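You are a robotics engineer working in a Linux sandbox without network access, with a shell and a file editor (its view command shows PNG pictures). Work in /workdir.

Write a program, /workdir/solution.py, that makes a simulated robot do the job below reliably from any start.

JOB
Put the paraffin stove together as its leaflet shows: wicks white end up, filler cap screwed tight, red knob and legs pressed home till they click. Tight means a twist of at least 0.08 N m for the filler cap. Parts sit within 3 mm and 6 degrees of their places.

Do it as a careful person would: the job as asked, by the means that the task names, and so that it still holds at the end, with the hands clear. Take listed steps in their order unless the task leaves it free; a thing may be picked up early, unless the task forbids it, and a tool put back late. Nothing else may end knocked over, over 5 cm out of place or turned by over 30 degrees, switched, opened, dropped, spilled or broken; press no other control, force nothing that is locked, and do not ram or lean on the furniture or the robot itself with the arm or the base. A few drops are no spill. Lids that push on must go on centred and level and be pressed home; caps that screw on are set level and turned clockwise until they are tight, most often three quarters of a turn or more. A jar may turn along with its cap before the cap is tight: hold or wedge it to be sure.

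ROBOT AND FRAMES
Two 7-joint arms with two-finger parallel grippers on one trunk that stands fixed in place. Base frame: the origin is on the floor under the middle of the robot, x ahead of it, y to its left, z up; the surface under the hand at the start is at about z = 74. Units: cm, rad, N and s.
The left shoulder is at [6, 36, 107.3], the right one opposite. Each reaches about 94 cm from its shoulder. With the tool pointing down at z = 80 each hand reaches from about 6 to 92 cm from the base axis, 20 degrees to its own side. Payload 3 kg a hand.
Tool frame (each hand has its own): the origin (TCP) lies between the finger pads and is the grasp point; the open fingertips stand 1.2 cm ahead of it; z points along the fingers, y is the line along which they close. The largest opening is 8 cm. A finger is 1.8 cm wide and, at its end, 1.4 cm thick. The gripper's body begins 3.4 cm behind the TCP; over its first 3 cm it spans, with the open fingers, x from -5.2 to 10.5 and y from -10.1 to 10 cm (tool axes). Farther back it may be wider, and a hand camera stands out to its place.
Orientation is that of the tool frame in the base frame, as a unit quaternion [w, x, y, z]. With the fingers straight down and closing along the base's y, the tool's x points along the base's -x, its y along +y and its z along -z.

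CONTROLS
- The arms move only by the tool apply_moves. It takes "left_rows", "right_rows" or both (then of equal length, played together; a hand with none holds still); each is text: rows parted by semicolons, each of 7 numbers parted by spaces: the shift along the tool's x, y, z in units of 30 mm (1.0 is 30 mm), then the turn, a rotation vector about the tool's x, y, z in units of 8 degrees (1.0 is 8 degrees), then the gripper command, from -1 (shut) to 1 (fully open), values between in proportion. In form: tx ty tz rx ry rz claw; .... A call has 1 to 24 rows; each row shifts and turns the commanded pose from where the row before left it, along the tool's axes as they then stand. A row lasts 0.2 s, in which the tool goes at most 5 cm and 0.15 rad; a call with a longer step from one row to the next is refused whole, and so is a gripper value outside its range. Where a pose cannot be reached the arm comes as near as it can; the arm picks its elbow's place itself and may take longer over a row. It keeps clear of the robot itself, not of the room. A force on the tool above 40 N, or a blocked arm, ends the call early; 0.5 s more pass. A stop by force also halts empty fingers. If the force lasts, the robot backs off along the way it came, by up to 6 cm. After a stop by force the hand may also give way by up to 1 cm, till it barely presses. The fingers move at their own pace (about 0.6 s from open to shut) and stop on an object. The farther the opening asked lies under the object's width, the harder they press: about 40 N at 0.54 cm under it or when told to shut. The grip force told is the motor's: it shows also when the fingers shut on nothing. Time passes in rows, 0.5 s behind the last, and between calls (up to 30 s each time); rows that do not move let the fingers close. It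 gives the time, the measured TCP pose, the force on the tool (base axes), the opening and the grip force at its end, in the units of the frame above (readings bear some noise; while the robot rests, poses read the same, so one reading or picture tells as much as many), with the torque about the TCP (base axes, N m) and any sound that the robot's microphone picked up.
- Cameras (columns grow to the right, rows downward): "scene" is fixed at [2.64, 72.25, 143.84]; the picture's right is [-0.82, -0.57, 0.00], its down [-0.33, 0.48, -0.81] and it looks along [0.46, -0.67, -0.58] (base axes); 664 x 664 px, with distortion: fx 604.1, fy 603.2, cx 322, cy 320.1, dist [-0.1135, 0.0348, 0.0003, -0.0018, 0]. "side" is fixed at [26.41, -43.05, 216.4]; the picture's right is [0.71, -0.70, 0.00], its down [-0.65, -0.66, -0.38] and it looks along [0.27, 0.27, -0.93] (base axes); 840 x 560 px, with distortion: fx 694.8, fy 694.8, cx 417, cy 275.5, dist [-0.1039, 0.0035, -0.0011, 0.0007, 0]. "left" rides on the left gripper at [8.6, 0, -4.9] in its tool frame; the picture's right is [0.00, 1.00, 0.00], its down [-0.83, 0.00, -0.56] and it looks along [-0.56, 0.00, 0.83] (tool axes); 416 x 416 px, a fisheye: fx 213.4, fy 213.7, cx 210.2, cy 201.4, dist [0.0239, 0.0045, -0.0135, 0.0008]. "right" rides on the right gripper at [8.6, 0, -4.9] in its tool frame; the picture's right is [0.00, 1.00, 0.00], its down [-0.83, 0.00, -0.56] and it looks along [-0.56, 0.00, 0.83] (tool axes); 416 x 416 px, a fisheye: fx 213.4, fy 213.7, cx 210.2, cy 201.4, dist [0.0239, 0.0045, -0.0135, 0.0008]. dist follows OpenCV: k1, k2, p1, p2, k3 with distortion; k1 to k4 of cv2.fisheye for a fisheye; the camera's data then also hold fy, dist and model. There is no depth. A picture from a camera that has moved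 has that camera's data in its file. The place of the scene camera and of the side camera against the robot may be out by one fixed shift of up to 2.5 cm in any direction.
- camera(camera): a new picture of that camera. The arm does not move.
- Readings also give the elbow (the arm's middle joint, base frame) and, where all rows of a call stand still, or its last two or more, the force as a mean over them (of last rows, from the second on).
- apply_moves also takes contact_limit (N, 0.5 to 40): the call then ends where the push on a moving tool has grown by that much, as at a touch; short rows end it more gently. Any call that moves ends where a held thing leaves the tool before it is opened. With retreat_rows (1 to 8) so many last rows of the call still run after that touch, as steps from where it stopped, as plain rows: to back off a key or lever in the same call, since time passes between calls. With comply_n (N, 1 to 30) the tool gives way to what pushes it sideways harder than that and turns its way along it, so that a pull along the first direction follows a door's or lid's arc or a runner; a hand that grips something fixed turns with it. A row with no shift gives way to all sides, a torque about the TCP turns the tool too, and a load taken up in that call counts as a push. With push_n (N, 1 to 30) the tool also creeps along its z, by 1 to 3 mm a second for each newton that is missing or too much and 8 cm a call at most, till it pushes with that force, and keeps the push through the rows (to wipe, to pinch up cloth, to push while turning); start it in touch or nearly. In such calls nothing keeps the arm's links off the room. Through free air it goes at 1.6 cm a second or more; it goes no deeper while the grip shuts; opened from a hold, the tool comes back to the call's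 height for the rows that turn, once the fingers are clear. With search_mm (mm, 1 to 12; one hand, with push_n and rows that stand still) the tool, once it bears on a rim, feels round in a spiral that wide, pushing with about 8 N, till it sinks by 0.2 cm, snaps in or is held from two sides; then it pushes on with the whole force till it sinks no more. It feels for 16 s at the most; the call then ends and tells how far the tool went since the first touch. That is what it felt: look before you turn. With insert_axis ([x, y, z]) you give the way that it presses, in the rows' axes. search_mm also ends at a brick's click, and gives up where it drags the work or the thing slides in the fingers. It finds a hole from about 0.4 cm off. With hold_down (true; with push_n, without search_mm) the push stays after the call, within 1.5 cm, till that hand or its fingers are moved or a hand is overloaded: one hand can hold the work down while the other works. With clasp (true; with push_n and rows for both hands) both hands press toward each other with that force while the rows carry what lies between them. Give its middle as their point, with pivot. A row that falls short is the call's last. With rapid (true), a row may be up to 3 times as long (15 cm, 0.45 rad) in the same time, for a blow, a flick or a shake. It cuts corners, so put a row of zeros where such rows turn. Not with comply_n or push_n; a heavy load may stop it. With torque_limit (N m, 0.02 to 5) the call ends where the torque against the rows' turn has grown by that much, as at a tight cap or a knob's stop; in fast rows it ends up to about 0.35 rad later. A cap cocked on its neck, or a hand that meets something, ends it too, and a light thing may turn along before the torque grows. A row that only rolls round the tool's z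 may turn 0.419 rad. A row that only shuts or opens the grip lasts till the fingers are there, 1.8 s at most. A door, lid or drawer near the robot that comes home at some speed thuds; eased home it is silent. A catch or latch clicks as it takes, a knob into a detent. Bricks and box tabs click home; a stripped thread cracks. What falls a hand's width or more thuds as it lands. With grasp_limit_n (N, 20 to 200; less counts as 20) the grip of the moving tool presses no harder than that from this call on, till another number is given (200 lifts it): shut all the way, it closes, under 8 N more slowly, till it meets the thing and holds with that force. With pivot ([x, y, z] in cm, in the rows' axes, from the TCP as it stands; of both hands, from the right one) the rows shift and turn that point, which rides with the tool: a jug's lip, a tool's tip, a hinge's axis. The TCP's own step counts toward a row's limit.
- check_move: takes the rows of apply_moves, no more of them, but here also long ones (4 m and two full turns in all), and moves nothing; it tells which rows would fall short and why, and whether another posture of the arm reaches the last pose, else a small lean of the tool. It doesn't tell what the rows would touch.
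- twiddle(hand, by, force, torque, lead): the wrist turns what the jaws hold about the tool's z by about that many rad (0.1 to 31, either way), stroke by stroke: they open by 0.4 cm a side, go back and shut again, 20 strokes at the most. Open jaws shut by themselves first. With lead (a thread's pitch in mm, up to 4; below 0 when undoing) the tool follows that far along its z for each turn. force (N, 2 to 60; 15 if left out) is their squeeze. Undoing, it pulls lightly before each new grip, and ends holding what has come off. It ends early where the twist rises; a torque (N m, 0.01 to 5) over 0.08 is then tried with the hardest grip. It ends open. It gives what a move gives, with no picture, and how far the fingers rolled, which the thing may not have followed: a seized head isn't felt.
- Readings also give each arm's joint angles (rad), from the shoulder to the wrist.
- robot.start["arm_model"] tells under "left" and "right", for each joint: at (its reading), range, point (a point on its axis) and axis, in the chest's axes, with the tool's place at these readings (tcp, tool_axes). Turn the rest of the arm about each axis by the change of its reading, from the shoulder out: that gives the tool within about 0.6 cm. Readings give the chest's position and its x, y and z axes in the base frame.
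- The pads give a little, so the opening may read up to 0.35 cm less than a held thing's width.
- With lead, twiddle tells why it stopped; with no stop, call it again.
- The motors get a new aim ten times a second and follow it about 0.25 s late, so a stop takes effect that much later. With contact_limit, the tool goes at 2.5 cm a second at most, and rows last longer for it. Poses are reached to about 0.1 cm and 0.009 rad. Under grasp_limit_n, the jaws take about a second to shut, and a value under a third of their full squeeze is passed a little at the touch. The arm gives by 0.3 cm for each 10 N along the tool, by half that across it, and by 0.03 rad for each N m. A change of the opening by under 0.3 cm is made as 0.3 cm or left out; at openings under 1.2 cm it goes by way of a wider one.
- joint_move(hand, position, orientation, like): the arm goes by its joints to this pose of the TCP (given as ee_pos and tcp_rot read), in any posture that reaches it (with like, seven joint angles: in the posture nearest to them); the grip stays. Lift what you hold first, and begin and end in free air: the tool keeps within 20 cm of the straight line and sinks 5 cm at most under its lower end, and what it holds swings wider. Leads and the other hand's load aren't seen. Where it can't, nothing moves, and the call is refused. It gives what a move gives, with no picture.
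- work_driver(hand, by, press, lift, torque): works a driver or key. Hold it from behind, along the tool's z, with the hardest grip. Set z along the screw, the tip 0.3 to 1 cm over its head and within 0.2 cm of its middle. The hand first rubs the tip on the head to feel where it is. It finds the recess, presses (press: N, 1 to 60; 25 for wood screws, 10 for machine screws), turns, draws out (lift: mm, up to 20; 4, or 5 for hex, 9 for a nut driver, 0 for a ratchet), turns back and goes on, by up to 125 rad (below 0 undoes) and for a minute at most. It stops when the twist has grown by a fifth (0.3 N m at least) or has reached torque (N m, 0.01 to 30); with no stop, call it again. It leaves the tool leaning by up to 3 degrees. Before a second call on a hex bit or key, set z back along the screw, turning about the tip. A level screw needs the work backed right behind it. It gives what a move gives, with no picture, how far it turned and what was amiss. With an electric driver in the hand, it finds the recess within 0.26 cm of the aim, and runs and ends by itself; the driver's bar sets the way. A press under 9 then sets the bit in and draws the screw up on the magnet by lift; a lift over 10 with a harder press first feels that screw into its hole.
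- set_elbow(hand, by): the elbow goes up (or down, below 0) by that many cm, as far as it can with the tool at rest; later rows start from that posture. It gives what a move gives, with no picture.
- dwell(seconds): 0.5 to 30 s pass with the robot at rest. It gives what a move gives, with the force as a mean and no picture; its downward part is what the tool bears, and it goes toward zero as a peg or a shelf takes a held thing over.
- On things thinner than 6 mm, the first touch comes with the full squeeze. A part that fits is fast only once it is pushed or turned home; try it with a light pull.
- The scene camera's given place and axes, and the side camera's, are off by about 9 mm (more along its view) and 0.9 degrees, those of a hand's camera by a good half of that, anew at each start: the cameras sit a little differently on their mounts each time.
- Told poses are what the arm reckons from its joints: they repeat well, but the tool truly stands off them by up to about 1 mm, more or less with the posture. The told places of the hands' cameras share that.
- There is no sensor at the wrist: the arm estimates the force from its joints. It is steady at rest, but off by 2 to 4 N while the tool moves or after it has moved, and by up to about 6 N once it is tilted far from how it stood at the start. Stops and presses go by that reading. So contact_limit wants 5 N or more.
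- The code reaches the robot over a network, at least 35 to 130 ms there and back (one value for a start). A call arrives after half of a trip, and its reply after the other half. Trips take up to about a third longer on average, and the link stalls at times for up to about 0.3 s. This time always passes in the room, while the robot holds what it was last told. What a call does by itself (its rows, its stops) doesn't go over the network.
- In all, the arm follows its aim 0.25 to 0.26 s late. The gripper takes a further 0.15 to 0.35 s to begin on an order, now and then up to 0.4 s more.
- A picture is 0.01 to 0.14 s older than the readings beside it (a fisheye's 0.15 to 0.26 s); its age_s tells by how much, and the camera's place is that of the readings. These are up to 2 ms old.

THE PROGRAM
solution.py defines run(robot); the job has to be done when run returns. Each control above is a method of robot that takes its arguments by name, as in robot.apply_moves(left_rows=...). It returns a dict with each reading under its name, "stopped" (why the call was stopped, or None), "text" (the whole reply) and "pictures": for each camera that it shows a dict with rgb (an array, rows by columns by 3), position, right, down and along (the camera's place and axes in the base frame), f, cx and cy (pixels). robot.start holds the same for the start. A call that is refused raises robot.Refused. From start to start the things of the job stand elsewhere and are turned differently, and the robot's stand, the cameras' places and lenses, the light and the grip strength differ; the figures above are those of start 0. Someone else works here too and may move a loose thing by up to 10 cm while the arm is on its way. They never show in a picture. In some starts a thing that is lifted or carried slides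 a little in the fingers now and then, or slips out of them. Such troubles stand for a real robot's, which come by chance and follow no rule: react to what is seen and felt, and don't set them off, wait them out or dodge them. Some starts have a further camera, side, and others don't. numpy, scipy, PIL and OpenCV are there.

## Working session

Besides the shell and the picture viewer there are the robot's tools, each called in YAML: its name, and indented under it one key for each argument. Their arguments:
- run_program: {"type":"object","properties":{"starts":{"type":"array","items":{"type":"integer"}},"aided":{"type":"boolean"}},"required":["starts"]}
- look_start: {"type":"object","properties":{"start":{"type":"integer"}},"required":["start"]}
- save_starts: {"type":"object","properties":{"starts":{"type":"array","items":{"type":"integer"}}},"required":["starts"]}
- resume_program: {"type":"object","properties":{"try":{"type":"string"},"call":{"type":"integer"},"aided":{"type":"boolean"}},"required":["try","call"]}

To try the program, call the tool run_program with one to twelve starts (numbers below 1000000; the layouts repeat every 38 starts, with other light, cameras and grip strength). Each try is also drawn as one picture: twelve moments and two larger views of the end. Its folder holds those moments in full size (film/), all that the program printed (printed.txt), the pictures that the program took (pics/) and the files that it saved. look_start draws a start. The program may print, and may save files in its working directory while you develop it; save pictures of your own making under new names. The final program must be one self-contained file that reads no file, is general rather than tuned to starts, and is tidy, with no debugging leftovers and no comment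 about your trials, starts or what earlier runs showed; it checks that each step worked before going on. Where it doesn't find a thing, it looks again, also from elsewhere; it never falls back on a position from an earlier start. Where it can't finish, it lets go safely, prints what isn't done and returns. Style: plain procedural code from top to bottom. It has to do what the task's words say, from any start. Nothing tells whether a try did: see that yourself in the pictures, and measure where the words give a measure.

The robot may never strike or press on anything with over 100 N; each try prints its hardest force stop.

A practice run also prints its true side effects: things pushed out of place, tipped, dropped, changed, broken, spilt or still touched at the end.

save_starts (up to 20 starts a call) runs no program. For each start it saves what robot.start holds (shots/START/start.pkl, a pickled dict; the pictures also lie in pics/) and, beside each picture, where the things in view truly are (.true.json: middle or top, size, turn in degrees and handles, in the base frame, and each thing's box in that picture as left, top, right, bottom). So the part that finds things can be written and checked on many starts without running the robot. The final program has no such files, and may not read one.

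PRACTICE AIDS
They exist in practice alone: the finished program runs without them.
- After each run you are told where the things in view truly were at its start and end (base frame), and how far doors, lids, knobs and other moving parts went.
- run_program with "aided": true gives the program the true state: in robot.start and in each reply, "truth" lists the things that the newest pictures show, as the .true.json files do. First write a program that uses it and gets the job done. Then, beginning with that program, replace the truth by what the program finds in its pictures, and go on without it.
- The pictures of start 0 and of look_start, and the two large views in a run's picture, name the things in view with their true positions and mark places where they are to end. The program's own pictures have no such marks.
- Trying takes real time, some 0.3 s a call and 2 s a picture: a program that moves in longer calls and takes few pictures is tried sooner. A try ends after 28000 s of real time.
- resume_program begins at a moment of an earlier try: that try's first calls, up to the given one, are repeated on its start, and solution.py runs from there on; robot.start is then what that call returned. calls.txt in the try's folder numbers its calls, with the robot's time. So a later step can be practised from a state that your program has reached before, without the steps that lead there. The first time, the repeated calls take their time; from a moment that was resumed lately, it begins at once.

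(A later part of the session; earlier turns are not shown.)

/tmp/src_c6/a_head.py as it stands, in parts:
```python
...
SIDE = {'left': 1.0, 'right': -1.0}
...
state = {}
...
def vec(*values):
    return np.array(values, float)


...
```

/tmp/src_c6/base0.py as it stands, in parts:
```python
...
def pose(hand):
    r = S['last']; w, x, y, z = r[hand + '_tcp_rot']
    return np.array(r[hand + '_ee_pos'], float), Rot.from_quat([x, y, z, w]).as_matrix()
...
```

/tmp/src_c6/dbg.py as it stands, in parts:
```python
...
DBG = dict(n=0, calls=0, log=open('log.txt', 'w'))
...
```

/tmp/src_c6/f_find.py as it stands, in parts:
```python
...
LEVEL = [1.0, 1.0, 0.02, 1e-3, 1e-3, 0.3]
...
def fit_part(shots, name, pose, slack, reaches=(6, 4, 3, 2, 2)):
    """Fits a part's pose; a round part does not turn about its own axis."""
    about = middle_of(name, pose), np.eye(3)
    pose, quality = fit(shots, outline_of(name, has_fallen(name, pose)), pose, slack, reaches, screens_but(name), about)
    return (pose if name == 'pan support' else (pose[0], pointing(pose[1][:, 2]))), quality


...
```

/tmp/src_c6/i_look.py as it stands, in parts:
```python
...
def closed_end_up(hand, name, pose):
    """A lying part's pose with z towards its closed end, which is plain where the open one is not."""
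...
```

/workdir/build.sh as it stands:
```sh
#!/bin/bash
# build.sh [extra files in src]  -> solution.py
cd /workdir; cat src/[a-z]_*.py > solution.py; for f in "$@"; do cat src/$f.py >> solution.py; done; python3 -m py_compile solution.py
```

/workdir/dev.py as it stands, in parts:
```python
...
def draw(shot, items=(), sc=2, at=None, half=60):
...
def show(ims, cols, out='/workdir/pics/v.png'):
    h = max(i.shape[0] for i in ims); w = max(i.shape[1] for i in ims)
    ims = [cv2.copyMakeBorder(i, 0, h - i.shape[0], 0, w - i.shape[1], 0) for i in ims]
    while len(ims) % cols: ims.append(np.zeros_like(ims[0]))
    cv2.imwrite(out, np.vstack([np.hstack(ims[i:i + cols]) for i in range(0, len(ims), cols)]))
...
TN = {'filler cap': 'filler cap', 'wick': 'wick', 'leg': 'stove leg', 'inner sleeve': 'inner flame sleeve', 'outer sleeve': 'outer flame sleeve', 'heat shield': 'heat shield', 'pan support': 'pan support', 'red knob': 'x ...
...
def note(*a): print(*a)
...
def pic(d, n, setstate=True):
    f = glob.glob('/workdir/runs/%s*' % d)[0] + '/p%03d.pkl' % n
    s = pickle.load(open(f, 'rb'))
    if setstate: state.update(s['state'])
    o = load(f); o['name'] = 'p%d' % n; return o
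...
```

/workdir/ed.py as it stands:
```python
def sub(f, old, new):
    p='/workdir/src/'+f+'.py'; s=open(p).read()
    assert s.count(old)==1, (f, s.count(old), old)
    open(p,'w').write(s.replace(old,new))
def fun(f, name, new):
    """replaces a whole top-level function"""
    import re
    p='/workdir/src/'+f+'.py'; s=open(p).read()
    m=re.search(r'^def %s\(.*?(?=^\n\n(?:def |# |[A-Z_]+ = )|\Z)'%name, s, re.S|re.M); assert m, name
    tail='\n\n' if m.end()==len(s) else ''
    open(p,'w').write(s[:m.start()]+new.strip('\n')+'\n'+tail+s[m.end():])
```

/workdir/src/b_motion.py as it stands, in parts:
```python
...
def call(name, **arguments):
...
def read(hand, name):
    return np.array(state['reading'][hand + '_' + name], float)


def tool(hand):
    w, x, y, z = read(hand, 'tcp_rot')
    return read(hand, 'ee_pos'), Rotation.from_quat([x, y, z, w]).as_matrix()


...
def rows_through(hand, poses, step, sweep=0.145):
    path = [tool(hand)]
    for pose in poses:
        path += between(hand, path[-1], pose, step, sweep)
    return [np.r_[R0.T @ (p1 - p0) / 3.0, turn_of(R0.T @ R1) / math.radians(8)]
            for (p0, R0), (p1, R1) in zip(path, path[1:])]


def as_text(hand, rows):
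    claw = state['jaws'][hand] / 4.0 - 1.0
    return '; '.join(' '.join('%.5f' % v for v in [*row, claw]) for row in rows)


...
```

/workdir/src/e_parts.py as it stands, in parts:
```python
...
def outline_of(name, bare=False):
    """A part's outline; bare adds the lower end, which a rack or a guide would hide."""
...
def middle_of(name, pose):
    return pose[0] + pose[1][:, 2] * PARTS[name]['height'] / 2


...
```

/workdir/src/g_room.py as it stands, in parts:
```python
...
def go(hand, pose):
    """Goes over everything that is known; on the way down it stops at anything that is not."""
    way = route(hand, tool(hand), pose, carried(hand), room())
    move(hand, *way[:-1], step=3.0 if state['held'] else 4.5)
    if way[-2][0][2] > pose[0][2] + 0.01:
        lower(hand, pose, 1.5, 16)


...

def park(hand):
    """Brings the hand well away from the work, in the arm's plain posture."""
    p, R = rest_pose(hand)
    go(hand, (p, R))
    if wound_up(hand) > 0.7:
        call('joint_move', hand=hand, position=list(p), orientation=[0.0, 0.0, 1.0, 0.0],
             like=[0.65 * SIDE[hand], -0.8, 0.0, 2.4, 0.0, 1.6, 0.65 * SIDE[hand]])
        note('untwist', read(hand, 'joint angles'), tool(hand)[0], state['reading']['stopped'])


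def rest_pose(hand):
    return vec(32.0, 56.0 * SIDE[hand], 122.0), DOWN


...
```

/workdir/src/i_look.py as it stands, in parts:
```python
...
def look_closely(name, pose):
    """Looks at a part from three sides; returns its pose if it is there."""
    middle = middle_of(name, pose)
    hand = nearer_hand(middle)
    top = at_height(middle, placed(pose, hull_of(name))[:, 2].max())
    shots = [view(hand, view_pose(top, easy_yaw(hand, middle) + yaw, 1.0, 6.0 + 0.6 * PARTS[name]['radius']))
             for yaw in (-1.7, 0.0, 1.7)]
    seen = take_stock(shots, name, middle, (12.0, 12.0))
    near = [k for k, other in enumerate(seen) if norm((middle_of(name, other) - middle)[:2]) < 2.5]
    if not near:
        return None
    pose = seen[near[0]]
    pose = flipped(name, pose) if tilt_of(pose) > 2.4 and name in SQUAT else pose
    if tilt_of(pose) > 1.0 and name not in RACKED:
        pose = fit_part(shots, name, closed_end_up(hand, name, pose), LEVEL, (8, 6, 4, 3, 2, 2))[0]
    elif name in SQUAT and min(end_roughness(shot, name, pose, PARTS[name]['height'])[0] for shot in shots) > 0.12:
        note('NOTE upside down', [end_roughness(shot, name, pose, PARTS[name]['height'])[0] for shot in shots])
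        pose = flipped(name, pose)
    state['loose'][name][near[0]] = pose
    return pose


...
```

run_program:
  starts: [12,13,16,19]
  aided: true

```text
start 12: the program ran to its end; ended at 1267 s after 616 calls; force stops 0; side effects: none; picture: runs/033_start12/film.png
truly, at the start (base frame, cm): stove tank middle [51.3, 5.2, 79.1], turned -88.0 degrees; wick middle [42.9, -12.6, 77.5], turned -88.0 degrees; wick middle [43.0, -16.6, 77.5], turned -88.0 degrees; wick middle [43.1, -20.6, 77.5], turned -88.0 degrees; wick middle [43.3, -24.6, 77.5], turned -88.0 degrees; wick middle [47.9, -12.5, 77.5], turned -88.0 degrees; wick middle [48.0, -16.5, 77.5], turned -88.0 degrees; wick middle [48.1, -20.5, 77.5], turned -88.0 degrees; heat shield middle [66.0, -37.7, 79.8], turned 40.0 degrees; wick middle [48.3, -24.5, 77.5], turned -88.0 degrees; inner flame sleeve middle [48.3, -43.5, 76.8], turned 3.0 degrees; outer flame sleeve middle [72.5, 7.9, 79.1], turned 15.0 degrees; pan support middle [55.5, 45.9, 76.6], turned 3.0 degrees; stove leg middle [41.7, 38.4, 81.5], turned -88.0 degrees; stove leg middle [41.9, 32.9, 81.5], turned -88.0 degrees; filler cap middle [39.7, 27.7, 76.1], turned -88.0 degrees
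truly, at the end (base frame, cm): stove tank middle [51.3, 5.1, 79.1], turned -88.0 degrees; wick middle [54.9, 3.7, 83.9], turned -36.0 degrees; wick middle [52.7, 8.7, 83.9], turned -50.0 degrees; wick middle [47.6, 6.5, 83.9], turned -72.0 degrees; wick middle [49.9, 1.4, 83.9], turned -27.0 degrees; wick middle [52.9, 1.5, 83.9], turned -79.0 degrees; wick middle [54.8, 6.7, 83.9], turned -65.0 degrees; wick middle [49.7, 8.6, 83.9], turned -28.0 degrees; heat shield middle [51.3, 5.0, 86.3], turned 80.0 degrees; wick middle [47.7, 3.5, 83.9], turned -73.0 degrees; inner flame sleeve middle [51.4, 5.0, 85.9], turned 31.0 degrees; outer flame sleeve middle [51.4, 5.1, 85.7], turned 2.0 degrees; pan support middle [51.3, 5.1, 92.9], turned -88.0 degrees; stove leg middle [55.7, 13.2, 86.7], turned -146.0 degrees; stove leg middle [56.1, -2.7, 86.7], turned -109.0 degrees; filler cap middle [45.0, -2.9, 81.4], turned 136.0 degrees
The stove is put together.

start 13: the program ran to its end; ended at 915 s after 1815 calls; force stops 0; side effects: none; picture: runs/033_start13/film.png
truly, at the start (base frame, cm): stove tank middle [44.9, 10.4, 79.1], turned -90.0 degrees; wick middle [35.8, -7.1, 77.5], turned -90.0 degrees; wick middle [35.8, -11.1, 77.5], turned -90.0 degrees; wick middle [35.8, -15.1, 77.5], turned -90.0 degrees; wick middle [35.7, -19.1, 77.5], turned -90.0 degrees; wick middle [40.8, -7.1, 77.5], turned -90.0 degrees; wick middle [40.8, -11.1, 77.5], turned -90.0 degrees; wick middle [40.8, -15.1, 77.5], turned -90.0 degrees; heat shield middle [61.8, -32.3, 79.5], turned -48.0 degrees; wick middle [40.7, -19.1, 77.5], turned -90.0 degrees; inner flame sleeve middle [40.5, -25.1, 79.5], turned 162.0 degrees; outer flame sleeve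 middle [50.3, -11.5, 79.3], turned 23.0 degrees; pan support middle [60.1, 46.3, 76.5], turned 106.0 degrees; stove leg middle [36.6, 43.9, 81.5], turned -90.0 degrees; stove leg middle [36.5, 38.4, 81.5], turned -90.0 degrees; filler cap middle [35.6, 27.0, 76.1], turned -120.0 degrees
truly, at the end (base frame, cm): stove tank middle [44.9, 10.3, 79.1], turned -90.0 degrees; wick middle [35.8, -7.1, 77.5], turned -90.0 degrees; wick middle [35.8, -11.1, 77.5], turned -90.0 degrees; wick middle [35.8, -15.1, 77.5], turned -90.0 degrees; wick middle [35.7, -19.1, 77.5], turned -90.0 degrees; wick middle [40.8, -7.1, 77.5], turned -90.0 degrees; wick middle [40.8, -11.1, 77.5], turned -90.0 degrees; wick middle [40.8, -15.1, 77.5], turned -90.0 degrees; heat shield middle [61.8, -32.3, 79.5], turned -48.0 degrees; wick middle [40.7, -19.1, 77.5], turned -90.0 degrees; inner flame sleeve middle [40.5, -25.1, 79.5], turned 162.0 degrees; outer flame sleeve middle [50.3, -11.5, 79.3], turned 23.0 degrees; pan support middle [60.1, 46.3, 76.5], turned 106.0 degrees; stove leg middle [36.6, 43.9, 81.5], turned -90.0 degrees; stove leg middle [36.5, 38.4, 81.5], turned -90.0 degrees; filler cap middle [38.3, 2.6, 81.4], turned -17.0 degrees
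Trying again: there is no way to take the red knob
Trying again: there is no way to take the red knob
Trying again: there is no way to take the red knob
Trying again: there is no way to take the red knob
Trying again: there is no way to take the red knob
Stopped: too many tries have failed
Not done: red knob, wick, inner sleeve, outer sleeve, heat shield, leg, pan support

start 16: the program ran to its end; ended at 1252 s after 616 calls; force stops 0; side effects: none; picture: runs/033_start16/film.png
truly, at the start (base frame, cm): stove tank middle [50.6, -3.2, 79.1], turned -93.0 degrees; wick middle [40.6, -20.2, 77.5], turned -93.0 degrees; wick middle [40.4, -24.2, 77.5], turned -93.0 degrees; wick middle [40.2, -28.2, 77.5], turned -93.0 degrees; wick middle [40.0, -32.2, 77.5], turned -93.0 degrees; wick middle [45.6, -20.5, 77.5], turned -93.0 degrees; wick middle [45.4, -24.4, 77.5], turned -93.0 degrees; wick middle [45.2, -28.4, 77.5], turned -93.0 degrees; heat shield middle [64.0, -44.5, 79.7], turned 30.0 degrees; wick middle [45.0, -32.4, 77.5], turned -93.0 degrees; inner flame sleeve middle [46.6, -41.1, 79.5], turned 117.0 degrees; outer flame sleeve middle [63.1, -22.4, 79.3], turned -93.0 degrees; pan support middle [64.3, 30.0, 76.6], turned -68.0 degrees; stove leg middle [43.9, 30.7, 81.5], turned -93.0 degrees; stove leg middle [43.6, 25.2, 81.5], turned -93.0 degrees; filler cap middle [54.4, 12.4, 76.1], turned -47.0 degrees
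truly, at the end (base frame, cm): stove tank middle [50.6, -3.2, 79.1], turned -93.0 degrees; wick middle [54.1, -4.9, 83.9], turned -113.0 degrees; wick middle [52.3, 0.3, 83.9], turned -57.0 degrees; wick middle [47.1, -1.5, 83.9], turned -86.0 degrees; wick middle [48.9, -6.7, 83.9], turned -28.0 degrees; wick middle [51.9, -6.9, 83.9], turned -80.0 degrees; wick middle [54.3, -2.0, 83.9], turned -73.0 degrees; wick middle [49.3, 0.4, 83.9], turned -30.0 degrees; heat shield middle [50.6, -3.3, 86.3], turned 72.0 degrees; wick middle [46.9, -4.5, 83.9], turned -107.0 degrees; inner flame sleeve middle [50.7, -3.2, 85.9], turned 168.0 degrees; outer flame sleeve middle [50.6, -3.2, 85.7], turned -79.0 degrees; pan support middle [50.6, -3.2, 92.9], turned -93.0 degrees; stove leg middle [55.7, 4.5, 86.7], turned -149.0 degrees; stove leg middle [54.7, -11.4, 86.7], turned -104.0 degrees; filler cap middle [43.6, -10.7, 81.4], turned -36.0 degrees
Trying again: the outer sleeve is not where it was
The stove is put together.

start 19: the program ran to its end; ended at 1170 s after 598 calls; force stops 0; side effects: none; picture: runs/033_start19/film.png
truly, at the start (base frame, cm): stove tank middle [52.6, 1.8, 79.1], turned -91.0 degrees; wick middle [43.4, -15.5, 77.5], turned -91.0 degrees; wick middle [43.3, -19.5, 77.5], turned -91.0 degrees; wick middle [43.3, -23.5, 77.5], turned -91.0 degrees; wick middle [43.3, -27.5, 77.5], turned -91.0 degrees; wick middle [48.4, -15.6, 77.5], turned -91.0 degrees; wick middle [48.3, -19.6, 77.5], turned -91.0 degrees; wick middle [48.3, -23.6, 77.5], turned -91.0 degrees; heat shield middle [65.0, -35.8, 80.0], turned 74.0 degrees; wick middle [48.3, -27.6, 77.5], turned -91.0 degrees; inner flame sleeve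 middle [47.9, -48.1, 76.8], turned 178.0 degrees; outer flame sleeve middle [65.9, -16.8, 79.3], turned -91.0 degrees; pan support middle [65.0, 32.1, 76.6], turned 30.0 degrees; stove leg middle [44.5, 35.4, 81.5], turned -91.0 degrees; stove leg middle [44.4, 29.9, 81.5], turned -91.0 degrees; filler cap middle [45.3, 46.5, 74.9], turned 180.0 degrees
truly, at the end (base frame, cm): stove tank middle [52.7, 1.8, 79.1], turned -91.0 degrees; wick middle [56.3, 0.3, 83.9], turned -36.0 degrees; wick middle [54.2, 5.4, 83.9], turned -82.0 degrees; wick middle [49.1, 3.3, 83.9], turned -74.0 degrees; wick middle [51.2, -1.8, 83.9], turned -23.0 degrees; wick middle [54.1, -1.8, 83.9], turned -81.0 degrees; wick middle [56.3, 3.3, 83.9], turned -69.0 degrees; wick middle [51.2, 5.4, 83.9], turned -24.0 degrees; heat shield middle [52.6, 1.8, 86.3], turned 101.0 degrees; wick middle [49.1, 0.3, 83.9], turned -36.0 degrees; inner flame sleeve middle [52.8, 1.8, 85.9], turned -110.0 degrees; outer flame sleeve middle [52.7, 1.8, 85.7], turned -72.0 degrees; pan support middle [52.7, 1.8, 92.9], turned 29.0 degrees; stove leg middle [57.3, 9.7, 86.7], turned -146.0 degrees; stove leg middle [57.2, -6.2, 86.7], turned -102.0 degrees; filler cap middle [46.0, -5.9, 81.3], turned -55.0 degrees
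The stove is put together.
```

```bash
cd /workdir; cat rs.sh; grep -h "pick outer\|stock outer" runs/033_start16/log.txt runs/032_start15/log.txt | cut -c1-130; cat > src/e13.py <<'EOF'
def in_reach(hand, poses):
    rows = rows_through(hand, poses, 200.0, 1.1)
    t = state['robot'].check_move(**{hand + '_rows': as_text(hand, rows)})['text']
    ok = 'every row is in reach' in t
    note('CM', hand, len(rows), [p[0].round(0).tolist() for p in poses], t.split('truth')[0][:420].replace('\n', ' | '))
    DBG['calls'] += 1
    if DBG['calls'] > 5: raise SystemExit
    return ok
EOF
./build.sh dbg e13; ./rs.sh 033_start13 1; python3 - <<'EOF'
exec(open('/workdir/dev.py').read())
ims=[]
for r,n,name in (('032_start0',154,'inner sleeve'),('032_start0',170,'inner sleeve'),('032_start15',97,'outer sleeve'),('032_start0',28,'filler cap')):
    s=pic(r,n); L=state['loose'][name]; print([(t['centre'],t['tilt']) for t in s['truth'] if t['name']==TN[name]],middle_of(name,L[0])); ims.append(draw(s,[(outline_of(name),p) for p in L],sc=1))
show(ims,4)
EOF
```

```text
#!/bin/bash
# rs.sh run_dir n : prepares a resume from checkpoint n, prints the call number
t=$(grep -E "checkpoint $2\$" /workdir/runs/$1/log.txt | tail -1 | awk '{print $1}'); echo "$1 $2" > /workdir/resume.txt
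awk -v t=$t '$2<t+0.55{n=$1; l=$0} END{print l}' /workdir/runs/$1/calls.txt
  89 p20 stock outer sleeve [63.05, -22.38, 75.2] t0.00 q0.84 s0.49;
 850 p92 stock outer sleeve [63.05, -22.37, 75.21] t0.00 q0.75 s0.26;
 859 p93 pick outer sleeve [ 63.11 -22.55  75.21] shift [ 0.06 -0.18 -0.  ] 0.08
 902 p103 stock outer sleeve [57.12, -23.31, 75.21] t0.00 q0.92 s0.32; [74.25, -21.65, 74.63] t0.12 q0.15 s0.24;
 922 p106 stock outer sleeve [57.12, -23.31, 75.2] t0.00 q0.78 s0.24;
 931 p107 pick outer sleeve [ 57.12 -23.29  75.21] shift [-0.    0.02  0.  ] 0.83
  86 p20 stock outer sleeve [82.13, -11.6, 75.2] t0.00 q0.86 s0.79;
 908 p96 stock outer sleeve [82.14, -11.59, 75.19] t0.00 q0.76 s0.46;
 916 p97 pick outer sleeve [ 81.69 -11.68  75.19] shift [-0.45 -0.08 -0.  ] 0.11
 958 p107 stock outer sleeve [73.65, -11.48, 75.21] t0.00 q0.85 s0.60;
 977 p110 stock outer sleeve [73.64, -11.47, 75.2] t0.00 q0.80 s0.35;
 986 p111 pick outer sleeve [ 73.63 -11.46  75.2 ] shift [-0.02  0.01 -0.  ] 0.81
127 344.1 s camera
[([79.2, -31.7, 76.8], 90)] [ 78.625 -31.764  76.812]
[([79.2, -31.7, 76.8], 90)] [ 78.637 -31.738  76.816]
[([73.6, -11.4, 79.3], 0)] [ 82.139 -11.591  79.288]
[([48.7, 5.4, 76.1], 0)] [46.961 11.621 76.101]
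```

View /workdir/pics/v.png

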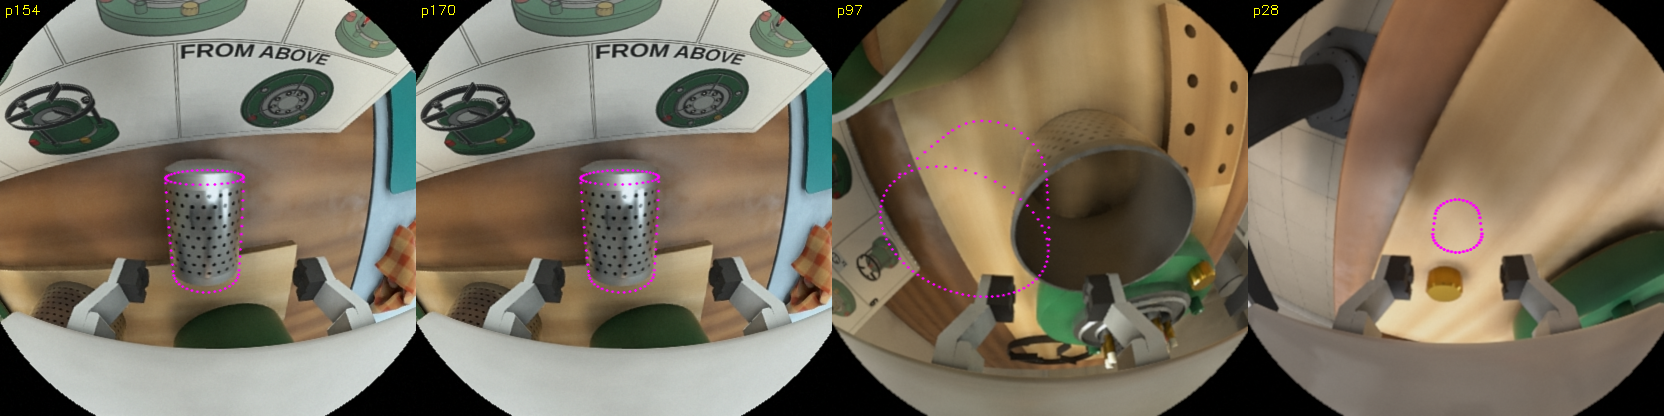

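```bash
cd /workdir; cat > /tmp/d.py <<'EOF'
exec(open('/workdir/dev.py').read())
import re
name='inner sleeve'
for d in ('032_start0','032_start11','033_start12','033_start19'):
    ns=[int(m.group(1)) for m in re.finditer(r'p(\d+) end 1 8.6',open('runs/%s/log.txt'%d).read())]
    for n in ns[:2]+ns[-1:]*(len(ns)>2):
        s=pic(d,n+1); pose=state['loose'][name][0]; T=[vec(*t['centre']) for t in s['truth'] if t['name']==TN[name]][0]
        shots=[pic(d,k,False) for k in range(n-4,n+1)]; ax=pose[1][:,2]
        out=[]
        for S in (shots[:3],shots):
            for sl in (0,.6,-.6):
                p,q=fit_part(S,name,(pose[0]+sl*ax,pose[1]),LEVEL,(6,4,3,2,2)); out.append('%.2f/%.2f'%((middle_of(name,p)-T)@ax,q))
        print(d,n,'%.2f'%((middle_of(name,pose)-T)@ax),out)
EOF
python3 /tmp/d.py
```

```text
032_start0 105 -0.58 ['-0.58/0.33', '0.07/0.52', '-1.35/0.26', '-0.57/0.27', '0.06/0.41', '-1.12/0.23']
032_start0 121 -0.59 ['-0.59/0.33', '0.04/0.57', '-1.14/0.26', '-0.60/0.26', '0.04/0.50', '-1.14/0.24']
032_start0 175 0.07 ['0.07/0.49', '0.07/0.50', '-0.68/0.21', '0.07/0.45', '0.07/0.45', '0.07/0.45']
032_start11 87 0.06 ['0.06/0.65', '0.69/0.42', '0.06/0.65', '0.05/0.61', '0.05/0.61', '0.05/0.61']
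033_start12 86 0.09 ['0.09/0.52', '0.09/0.53', '0.09/0.52', '0.09/0.47', '0.09/0.47', '-0.66/0.23']
033_start19 86 0.13 ['0.13/0.56', '0.13/0.58', '0.13/0.55', '0.12/0.52', '0.12/0.52', '0.13/0.51']
```

resume_program:
  try: "033_start13"
  call: 127

```text
start 13: the program ran to its end; ended at 372 s after 16 calls; force stops 0; side effects: none; picture: runs/034_start13/film.png
truly, at the start (base frame, cm): stove tank middle [44.9, 10.4, 79.1], turned -90.0 degrees; wick middle [35.8, -7.1, 77.5], turned -90.0 degrees; wick middle [35.8, -11.1, 77.5], turned -90.0 degrees; wick middle [35.8, -15.1, 77.5], turned -90.0 degrees; wick middle [35.7, -19.1, 77.5], turned -90.0 degrees; wick middle [40.8, -7.1, 77.5], turned -90.0 degrees; wick middle [40.8, -11.1, 77.5], turned -90.0 degrees; wick middle [40.8, -15.1, 77.5], turned -90.0 degrees; heat shield middle [61.8, -32.3, 79.5], turned -48.0 degrees; wick middle [40.7, -19.1, 77.5], turned -90.0 degrees; inner flame sleeve middle [40.5, -25.1, 79.5], turned 162.0 degrees; outer flame sleeve middle [50.3, -11.5, 79.3], turned 23.0 degrees; pan support middle [60.1, 46.3, 76.5], turned 106.0 degrees; stove leg middle [36.6, 43.9, 81.5], turned -90.0 degrees; stove leg middle [36.5, 38.4, 81.5], turned -90.0 degrees; filler cap middle [35.6, 27.0, 76.1], turned -120.0 degrees
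truly, at the end (base frame, cm): stove tank middle [44.9, 10.3, 79.1], turned -90.0 degrees; wick middle [35.8, -7.1, 77.5], turned -90.0 degrees; wick middle [35.8, -11.1, 77.5], turned -90.0 degrees; wick middle [35.8, -15.1, 77.5], turned -90.0 degrees; wick middle [35.7, -19.1, 77.5], turned -90.0 degrees; wick middle [40.8, -7.1, 77.5], turned -90.0 degrees; wick middle [40.8, -11.1, 77.5], turned -90.0 degrees; wick middle [40.8, -15.1, 77.5], turned -90.0 degrees; heat shield middle [61.8, -32.3, 79.5], turned -48.0 degrees; wick middle [40.7, -19.1, 77.5], turned -90.0 degrees; inner flame sleeve middle [40.5, -25.1, 79.5], turned 162.0 degrees; outer flame sleeve middle [50.3, -11.5, 79.3], turned 23.0 degrees; pan support middle [60.1, 46.3, 76.5], turned 106.0 degrees; stove leg middle [36.6, 43.9, 81.5], turned -90.0 degrees; stove leg middle [36.5, 38.4, 81.5], turned -90.0 degrees; filler cap middle [38.3, 2.6, 81.4], turned -17.0 degrees
```

```bash
cd /workdir; grep "CM\|untwist" runs/034_start13/log.txt | cut -c1-560 | head -6; tail -2 runs/034_start13/joints.txt | cut -d' ' -f1-13,18-21
```

```text
 371 p3 CM right 6 [[33.0, 42.0, 92.0], [33.0, 42.0, 77.0], [33.0, 42.0, 93.0], [38.0, 18.0, 93.0], [38.0, 18.0, 83.0]] right hand would fall short: row 1, 2, 3, 4, 5, 6 (row 1: the arm would meet the other arm; short by 33.2 cm and 0.192 rad; another posture of the arm reaches the last pose)
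 371 p3 CM right 5 [[33.0, 42.0, 92.0], [33.0, 42.0, 77.0], [33.0, 42.0, 92.0], [38.0, 18.0, 92.0], [38.0, 18.0, 82.0]] right hand would fall short: row 1, 2, 3, 4, 5 (row 1: the arm would meet the other arm; short by 34.9 cm and 0.175 rad; another posture of the arm reaches the last pose)
 371 p3 CM right 5 [[33.0, 42.0, 92.0], [33.0, 42.0, 77.0], [33.0, 42.0, 93.0], [38.0, 18.0, 93.0], [38.0, 18.0, 83.0]] right hand would fall short: row 1, 2, 3, 4, 5 (row 1: the arm would meet the other arm; short by 34.9 cm and 0.175 rad; another posture of the arm reaches the last pose)
 371 p3 CM right 5 [[33.0, 42.0, 92.0], [33.0, 42.0, 77.0], [33.0, 42.0, 93.0], [38.0, 18.0, 93.0], [38.0, 18.0, 83.0]] right hand would fall short: row 1, 2, 3, 4, 5 (row 1: the arm would meet the other arm; short by 34.9 cm and 0.175 rad; another posture of the arm reaches the last pose)
 371 p3 CM right 6 [[32.0, 42.0, 92.0], [32.0, 42.0, 77.0], [32.0, 42.0, 93.0], [38.0, 18.0, 93.0], [38.0, 18.0, 83.0]] right hand would fall short: row 1, 2, 3, 4, 5, 6 (row 1: the arm would meet the other arm; short by 33.3 cm and 0.192 rad; another posture of the arm reaches the last pose)
 371 p3 CM right 6 [[33.0, 42.0, 92.0], [33.0, 42.0, 77.0], [33.0, 42.0, 93.0], [38.0, 18.0, 93.0], [38.0, 18.0, 83.0]] right hand would fall short: row 1, 2, 3, 4, 5, 6 (row 1: the arm would meet the other arm; short by 33.3 cm and 0.192 rad; another posture of the arm reaches the last pose)
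367 left apply_moves -1.278 -1.417 1.304 2.960 1.281 1.475 0.009 33.030 42.570 91.890 4.700 4.100 114.290 
371 left apply_moves -1.583 -0.941 0.574 2.316 0.454 1.669 -1.173 32.080 55.850 122.050 10.790 14.610 131.500 
```

```bash
cd /workdir; cat > /tmp/e.py <<'EOF'
exec(open('/workdir/ed.py').read())
fun('g_room', 'park', '''
def park(hand):
    """Brings the hand well away from the work, in the arm's plain posture."""
    p, R = rest_pose(hand)
    go(hand, (p, R))
    plain = [0.65 * SIDE[hand], -0.8, 0.0, 2.4, 0.0, 1.6, 0.65 * SIDE[hand]]
    if np.abs(read(hand, 'joint angles') - plain)[:3].max() > 0.7:
        call('joint_move', hand=hand, position=list(p), orientation=[0.0, 0.0, 1.0, 0.0], like=plain)
        note('untwist', read(hand, 'joint angles'), tool(hand)[0], state['reading']['stopped'])
''')
sub('i_look', """        pose = fit_part(shots, name, closed_end_up(hand, name, pose), LEVEL, (8, 6, 4, 3, 2, 2))[0]
""", """        p, R = closed_end_up(hand, name, pose)
        fits = [fit_part(shots, name, (p + slide * R[:, 2], R), LEVEL) for slide in (0.0, -0.6, 0.6)]
        pose = max(fits, key=lambda result: result[1])[0]
""")
EOF
python3 /tmp/e.py; ./build.sh dbg; rm -f resume.txt
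```

```text
(no output)
```

run_program:
  starts: [13,21,22,24,25]
  aided: true

```text
start 13: the program ran to its end; ended at 732 s after 327 calls; force stops 0; side effects: none; picture: runs/035_start13/film.png
truly, at the start (base frame, cm): stove tank middle [44.9, 10.4, 79.1], turned -90.0 degrees; wick middle [35.8, -7.1, 77.5], turned -90.0 degrees; wick middle [35.8, -11.1, 77.5], turned -90.0 degrees; wick middle [35.8, -15.1, 77.5], turned -90.0 degrees; wick middle [35.7, -19.1, 77.5], turned -90.0 degrees; wick middle [40.8, -7.1, 77.5], turned -90.0 degrees; wick middle [40.8, -11.1, 77.5], turned -90.0 degrees; wick middle [40.8, -15.1, 77.5], turned -90.0 degrees; heat shield middle [61.8, -32.3, 79.5], turned -48.0 degrees; wick middle [40.7, -19.1, 77.5], turned -90.0 degrees; inner flame sleeve middle [40.5, -25.1, 79.5], turned 162.0 degrees; outer flame sleeve middle [50.3, -11.5, 79.3], turned 23.0 degrees; pan support middle [60.1, 46.3, 76.5], turned 106.0 degrees; stove leg middle [36.6, 43.9, 81.5], turned -90.0 degrees; stove leg middle [36.5, 38.4, 81.5], turned -90.0 degrees; filler cap middle [35.6, 27.0, 76.1], turned -120.0 degrees
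truly, at the end (base frame, cm): stove tank middle [44.9, 10.4, 79.1], turned -90.0 degrees; wick middle [35.8, -7.1, 77.5], turned -90.0 degrees; wick middle [35.8, -11.1, 77.5], turned -90.0 degrees; wick middle [35.8, -15.1, 77.5], turned -90.0 degrees; wick middle [35.7, -19.1, 77.5], turned -90.0 degrees; wick middle [40.8, -7.1, 77.5], turned -90.0 degrees; wick middle [40.8, -11.1, 77.5], turned -90.0 degrees; wick middle [40.8, -15.1, 77.5], turned -90.0 degrees; heat shield middle [61.8, -32.3, 79.5], turned -48.0 degrees; wick middle [40.7, -19.1, 77.5], turned -90.0 degrees; inner flame sleeve middle [40.5, -25.1, 79.5], turned 162.0 degrees; outer flame sleeve middle [50.3, -11.4, 79.3], turned 23.0 degrees; pan support middle [60.1, 46.3, 76.5], turned 106.0 degrees; stove leg middle [36.6, 43.9, 81.5], turned -90.0 degrees; stove leg middle [36.5, 38.4, 81.5], turned -90.0 degrees; filler cap middle [38.3, 2.6, 81.4], turned -135.0 degrees
Trying again: the right hand did not get to its place
Trying again: the left hand did not get to its place
Trying again: the right hand did not get to its place
Trying again: the right hand did not get to its place
Passing over: the right hand did not get to its place
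Trying again: the left hand did not get to its place
Stopped: too many tries have failed
Not done: red knob, wick, inner sleeve, outer sleeve, heat shield, leg, pan support

start 21: the program ran to its end; ended at 1255 s after 638 calls; force stops 0; side effects: none; picture: runs/035_start21/film.png
truly, at the start (base frame, cm): stove tank middle [59.6, 1.0, 79.1], turned -90.0 degrees; wick middle [50.7, -16.6, 77.5], turned -90.0 degrees; wick middle [50.7, -20.6, 77.5], turned -90.0 degrees; wick middle [50.8, -24.6, 77.5], turned -90.0 degrees; wick middle [50.8, -28.6, 77.5], turned -90.0 degrees; wick middle [55.7, -16.6, 77.5], turned -90.0 degrees; wick middle [55.7, -20.6, 77.5], turned -90.0 degrees; wick middle [55.8, -24.6, 77.5], turned -90.0 degrees; heat shield middle [76.5, -34.2, 80.0], turned -66.0 degrees; wick middle [55.8, -28.6, 77.5], turned -90.0 degrees; inner flame sleeve middle [51.0, -41.8, 79.5], turned 38.0 degrees; outer flame sleeve middle [81.7, -16.4, 79.0], turned -93.0 degrees; pan support middle [67.3, 41.0, 76.6], turned 110.0 degrees; stove leg middle [50.8, 34.4, 81.5], turned -90.0 degrees; stove leg middle [50.9, 28.9, 81.5], turned -90.0 degrees; filler cap middle [49.8, 47.2, 74.9], turned 108.0 degrees
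truly, at the end (base frame, cm): stove tank middle [59.6, 0.9, 79.1], turned -89.0 degrees; wick middle [63.3, -0.6, 83.9], turned -82.0 degrees; wick middle [61.1, 4.5, 83.9], turned -66.0 degrees; wick middle [56.0, 2.4, 83.9], turned -74.0 degrees; wick middle [58.2, -2.7, 83.9], turned -5.0 degrees; wick middle [61.2, -2.6, 83.9], turned -82.0 degrees; wick middle [63.2, 2.4, 83.9], turned -73.0 degrees; wick middle [58.1, 4.5, 83.9], turned -100.0 degrees; heat shield middle [59.6, 0.9, 86.3], turned -48.0 degrees; wick middle [56.1, -0.6, 83.9], turned -49.0 degrees; inner flame sleeve middle [59.7, 0.9, 85.9], turned 83.0 degrees; outer flame sleeve middle [59.7, 0.9, 85.7], turned -114.0 degrees; pan support middle [59.6, 0.9, 92.9], turned 31.0 degrees; stove leg middle [64.2, 8.9, 86.7], turned -149.0 degrees; stove leg middle [64.3, -7.0, 86.7], turned 164.0 degrees; filler cap middle [53.2, -6.9, 81.4], turned 82.0 degrees
Trying again: the left hand did not get to its place
Passing over: the left hand did not get to its place
Passing over: the left hand did not get to its place
The stove is put together.

start 22: the program ran to its end; ended at 1374 s after 686 calls; force stops 0; side effects: none; picture: runs/035_start22/film.png
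truly, at the start (base frame, cm): stove tank middle [62.1, 14.8, 79.1], turned 175.0 degrees; wick middle [41.3, -5.1, 77.5], turned -94.0 degrees; wick middle [41.0, -9.1, 77.5], turned -94.0 degrees; wick middle [40.7, -13.1, 77.5], turned -94.0 degrees; wick middle [40.5, -17.1, 77.5], turned -94.0 degrees; wick middle [46.3, -5.4, 77.5], turned -94.0 degrees; wick middle [46.0, -9.4, 77.5], turned -94.0 degrees; wick middle [45.7, -13.4, 77.5], turned -94.0 degrees; heat shield middle [66.3, -30.2, 79.6], turned 9.0 degrees; wick middle [45.4, -17.4, 77.5], turned -94.0 degrees; inner flame sleeve middle [42.5, -30.5, 79.5], turned -110.0 degrees; outer flame sleeve middle [58.7, -7.1, 79.3], turned 135.0 degrees; pan support middle [68.8, 45.9, 76.6], turned -105.0 degrees; stove leg middle [45.4, 45.7, 81.5], turned -94.0 degrees; stove leg middle [45.1, 40.3, 81.5], turned -94.0 degrees; filler cap middle [38.9, 9.2, 76.1], turned -91.0 degrees
truly, at the end (base frame, cm): stove tank middle [62.1, 14.8, 79.1], turned 174.0 degrees; wick middle [63.2, 11.0, 83.9], turned -39.0 degrees; wick middle [65.5, 12.9, 83.9], turned -85.0 degrees; wick middle [63.9, 18.3, 83.9], turned -55.0 degrees; wick middle [58.6, 16.6, 83.9], turned -85.0 degrees; wick middle [58.3, 13.6, 83.9], turned -115.0 degrees; wick middle [60.3, 11.3, 83.9], turned -60.0 degrees; wick middle [65.8, 15.9, 83.9], turned -52.0 degrees; heat shield middle [62.0, 14.8, 86.3], turned 44.0 degrees; wick middle [60.9, 18.5, 83.9], turned -13.0 degrees; inner flame sleeve middle [62.2, 14.8, 85.9], turned -5.0 degrees; outer flame sleeve middle [62.1, 14.8, 85.7], turned 143.0 degrees; pan support middle [62.1, 14.8, 92.9], turned -66.0 degrees; stove leg middle [69.6, 9.4, 86.7], turned -83.0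 degrees; stove leg middle [53.7, 11.0, 86.7], turned -180.0 degrees; filler cap middle [54.9, 22.1, 81.3], turned -58.0 degrees
Trying again: stopped in row 4 (right hand): the held thing left the tool; the commanded pose is now the measured one
Trying again: stopped in row 7 (left hand): the held thing left the tool; the commanded pose is now the measured one
The stove is put together.

start 24: the program ran to its end; ended at 1129 s after 581 calls; force stops 0; side effects: none; picture: runs/035_start24/film.png
truly, at the start (base frame, cm): stove tank middle [66.0, 2.9, 79.1], turned -93.0 degrees; wick middle [56.2, -14.2, 77.5], turned -93.0 degrees; wick middle [56.0, -18.2, 77.5], turned -93.0 degrees; wick middle [55.8, -22.2, 77.5], turned -93.0 degrees; wick middle [55.6, -26.2, 77.5], turned -93.0 degrees; wick middle [61.2, -14.4, 77.5], turned -93.0 degrees; wick middle [61.0, -18.4, 77.5], turned -93.0 degrees; wick middle [60.8, -22.4, 77.5], turned -93.0 degrees; heat shield middle [76.1, -34.4, 80.0], turned -104.0 degrees; wick middle [60.6, -26.4, 77.5], turned -93.0 degrees; inner flame sleeve middle [51.8, -33.3, 79.5], turned 120.0 degrees; outer flame sleeve middle [78.6, -16.2, 79.3], turned -93.0 degrees; pan support middle [79.9, 36.4, 76.6], turned -152.0 degrees; stove leg middle [59.1, 36.7, 81.5], turned -93.0 degrees; stove leg middle [58.8, 31.3, 81.5], turned -93.0 degrees; filler cap middle [60.6, 26.4, 76.1], turned -142.0 degrees
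truly, at the end (base frame, cm): stove tank middle [66.0, 2.8, 79.1], turned -93.0 degrees; wick middle [69.6, 1.2, 83.9], turned -90.0 degrees; wick middle [67.7, 6.4, 83.9], turned -67.0 degrees; wick middle [62.5, 4.5, 83.9], turned -75.0 degrees; wick middle [64.4, -0.7, 83.9], turned 33.0 degrees; wick middle [67.4, -0.8, 83.9], turned -80.0 degrees; wick middle [69.7, 4.2, 83.9], turned -84.0 degrees; wick middle [64.7, 6.5, 83.9], turned -132.0 degrees; heat shield middle [66.0, 2.8, 86.3], turned -79.0 degrees; wick middle [62.4, 1.5, 83.9], turned -14.0 degrees; inner flame sleeve middle [66.1, 2.8, 85.9], turned 152.0 degrees; outer flame sleeve middle [66.1, 2.8, 85.7], turned -89.0 degrees; pan support middle [66.0, 2.8, 92.9], turned 147.0 degrees; stove leg middle [71.0, 10.6, 86.7], turned -151.0 degrees; stove leg middle [70.3, -5.3, 86.7], turned -106.0 degrees; filler cap middle [59.1, -4.7, 81.4], turned 142.0 degrees
The stove is put together.

start 25: the program ran to its end; ended at 1400 s after 696 calls; force stops 0; side effects: none; picture: runs/035_start25/film.png
truly, at the start (base frame, cm): stove tank middle [59.1, 8.2, 79.1], turned -94.0 degrees; wick middle [48.8, -8.6, 77.5], turned -94.0 degrees; wick middle [48.5, -12.6, 77.5], turned -94.0 degrees; wick middle [48.2, -16.6, 77.5], turned -94.0 degrees; wick middle [47.9, -20.6, 77.5], turned -94.0 degrees; wick middle [53.8, -9.0, 77.5], turned -94.0 degrees; wick middle [53.5, -13.0, 77.5], turned -94.0 degrees; wick middle [53.2, -17.0, 77.5], turned -94.0 degrees; heat shield middle [67.3, -29.1, 80.0], turned 92.0 degrees; wick middle [52.9, -21.0, 77.5], turned -94.0 degrees; inner flame sleeve middle [44.4, -26.0, 79.5], turned 99.0 degrees; outer flame sleeve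 middle [71.2, -11.3, 79.3], turned -94.0 degrees; pan support middle [72.4, 38.2, 76.6], turned -59.0 degrees; stove leg middle [53.1, 42.2, 81.5], turned -94.0 degrees; stove leg middle [52.7, 36.7, 81.5], turned -94.0 degrees; filler cap middle [47.7, 47.6, 75.5], turned -53.0 degrees
truly, at the end (base frame, cm): stove tank middle [59.1, 8.1, 79.1], turned -94.0 degrees; wick middle [62.5, 6.4, 83.9], turned -84.0 degrees; wick middle [60.8, 11.6, 83.9], turned -88.0 degrees; wick middle [55.6, 9.9, 83.9], turned -67.0 degrees; wick middle [57.3, 4.6, 83.9], turned -15.0 degrees; wick middle [60.2, 4.4, 83.9], turned -87.0 degrees; wick middle [62.8, 9.4, 83.9], turned -81.0 degrees; wick middle [57.9, 11.8, 83.9], turned -31.0 degrees; heat shield middle [59.0, 8.1, 86.3], turned 111.0 degrees; wick middle [55.3, 6.9, 83.9], turned 3.0 degrees; inner flame sleeve middle [59.1, 8.1, 85.9], turned 121.0 degrees; outer flame sleeve middle [59.1, 8.1, 85.7], turned -91.0 degrees; pan support middle [59.1, 8.1, 92.9], turned -94.0 degrees; stove leg middle [64.3, 15.7, 86.7], turned -151.0 degrees; stove leg middle [63.0, -0.2, 86.7], turned -116.0 degrees; filler cap middle [51.9, 0.8, 81.4], turned 155.0 degrees
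Trying again: the outer sleeve is not where it was
Trying again: stopped in row 4 (right hand): the held thing left the tool; the commanded pose is now the measured one
The stove is put together.
```

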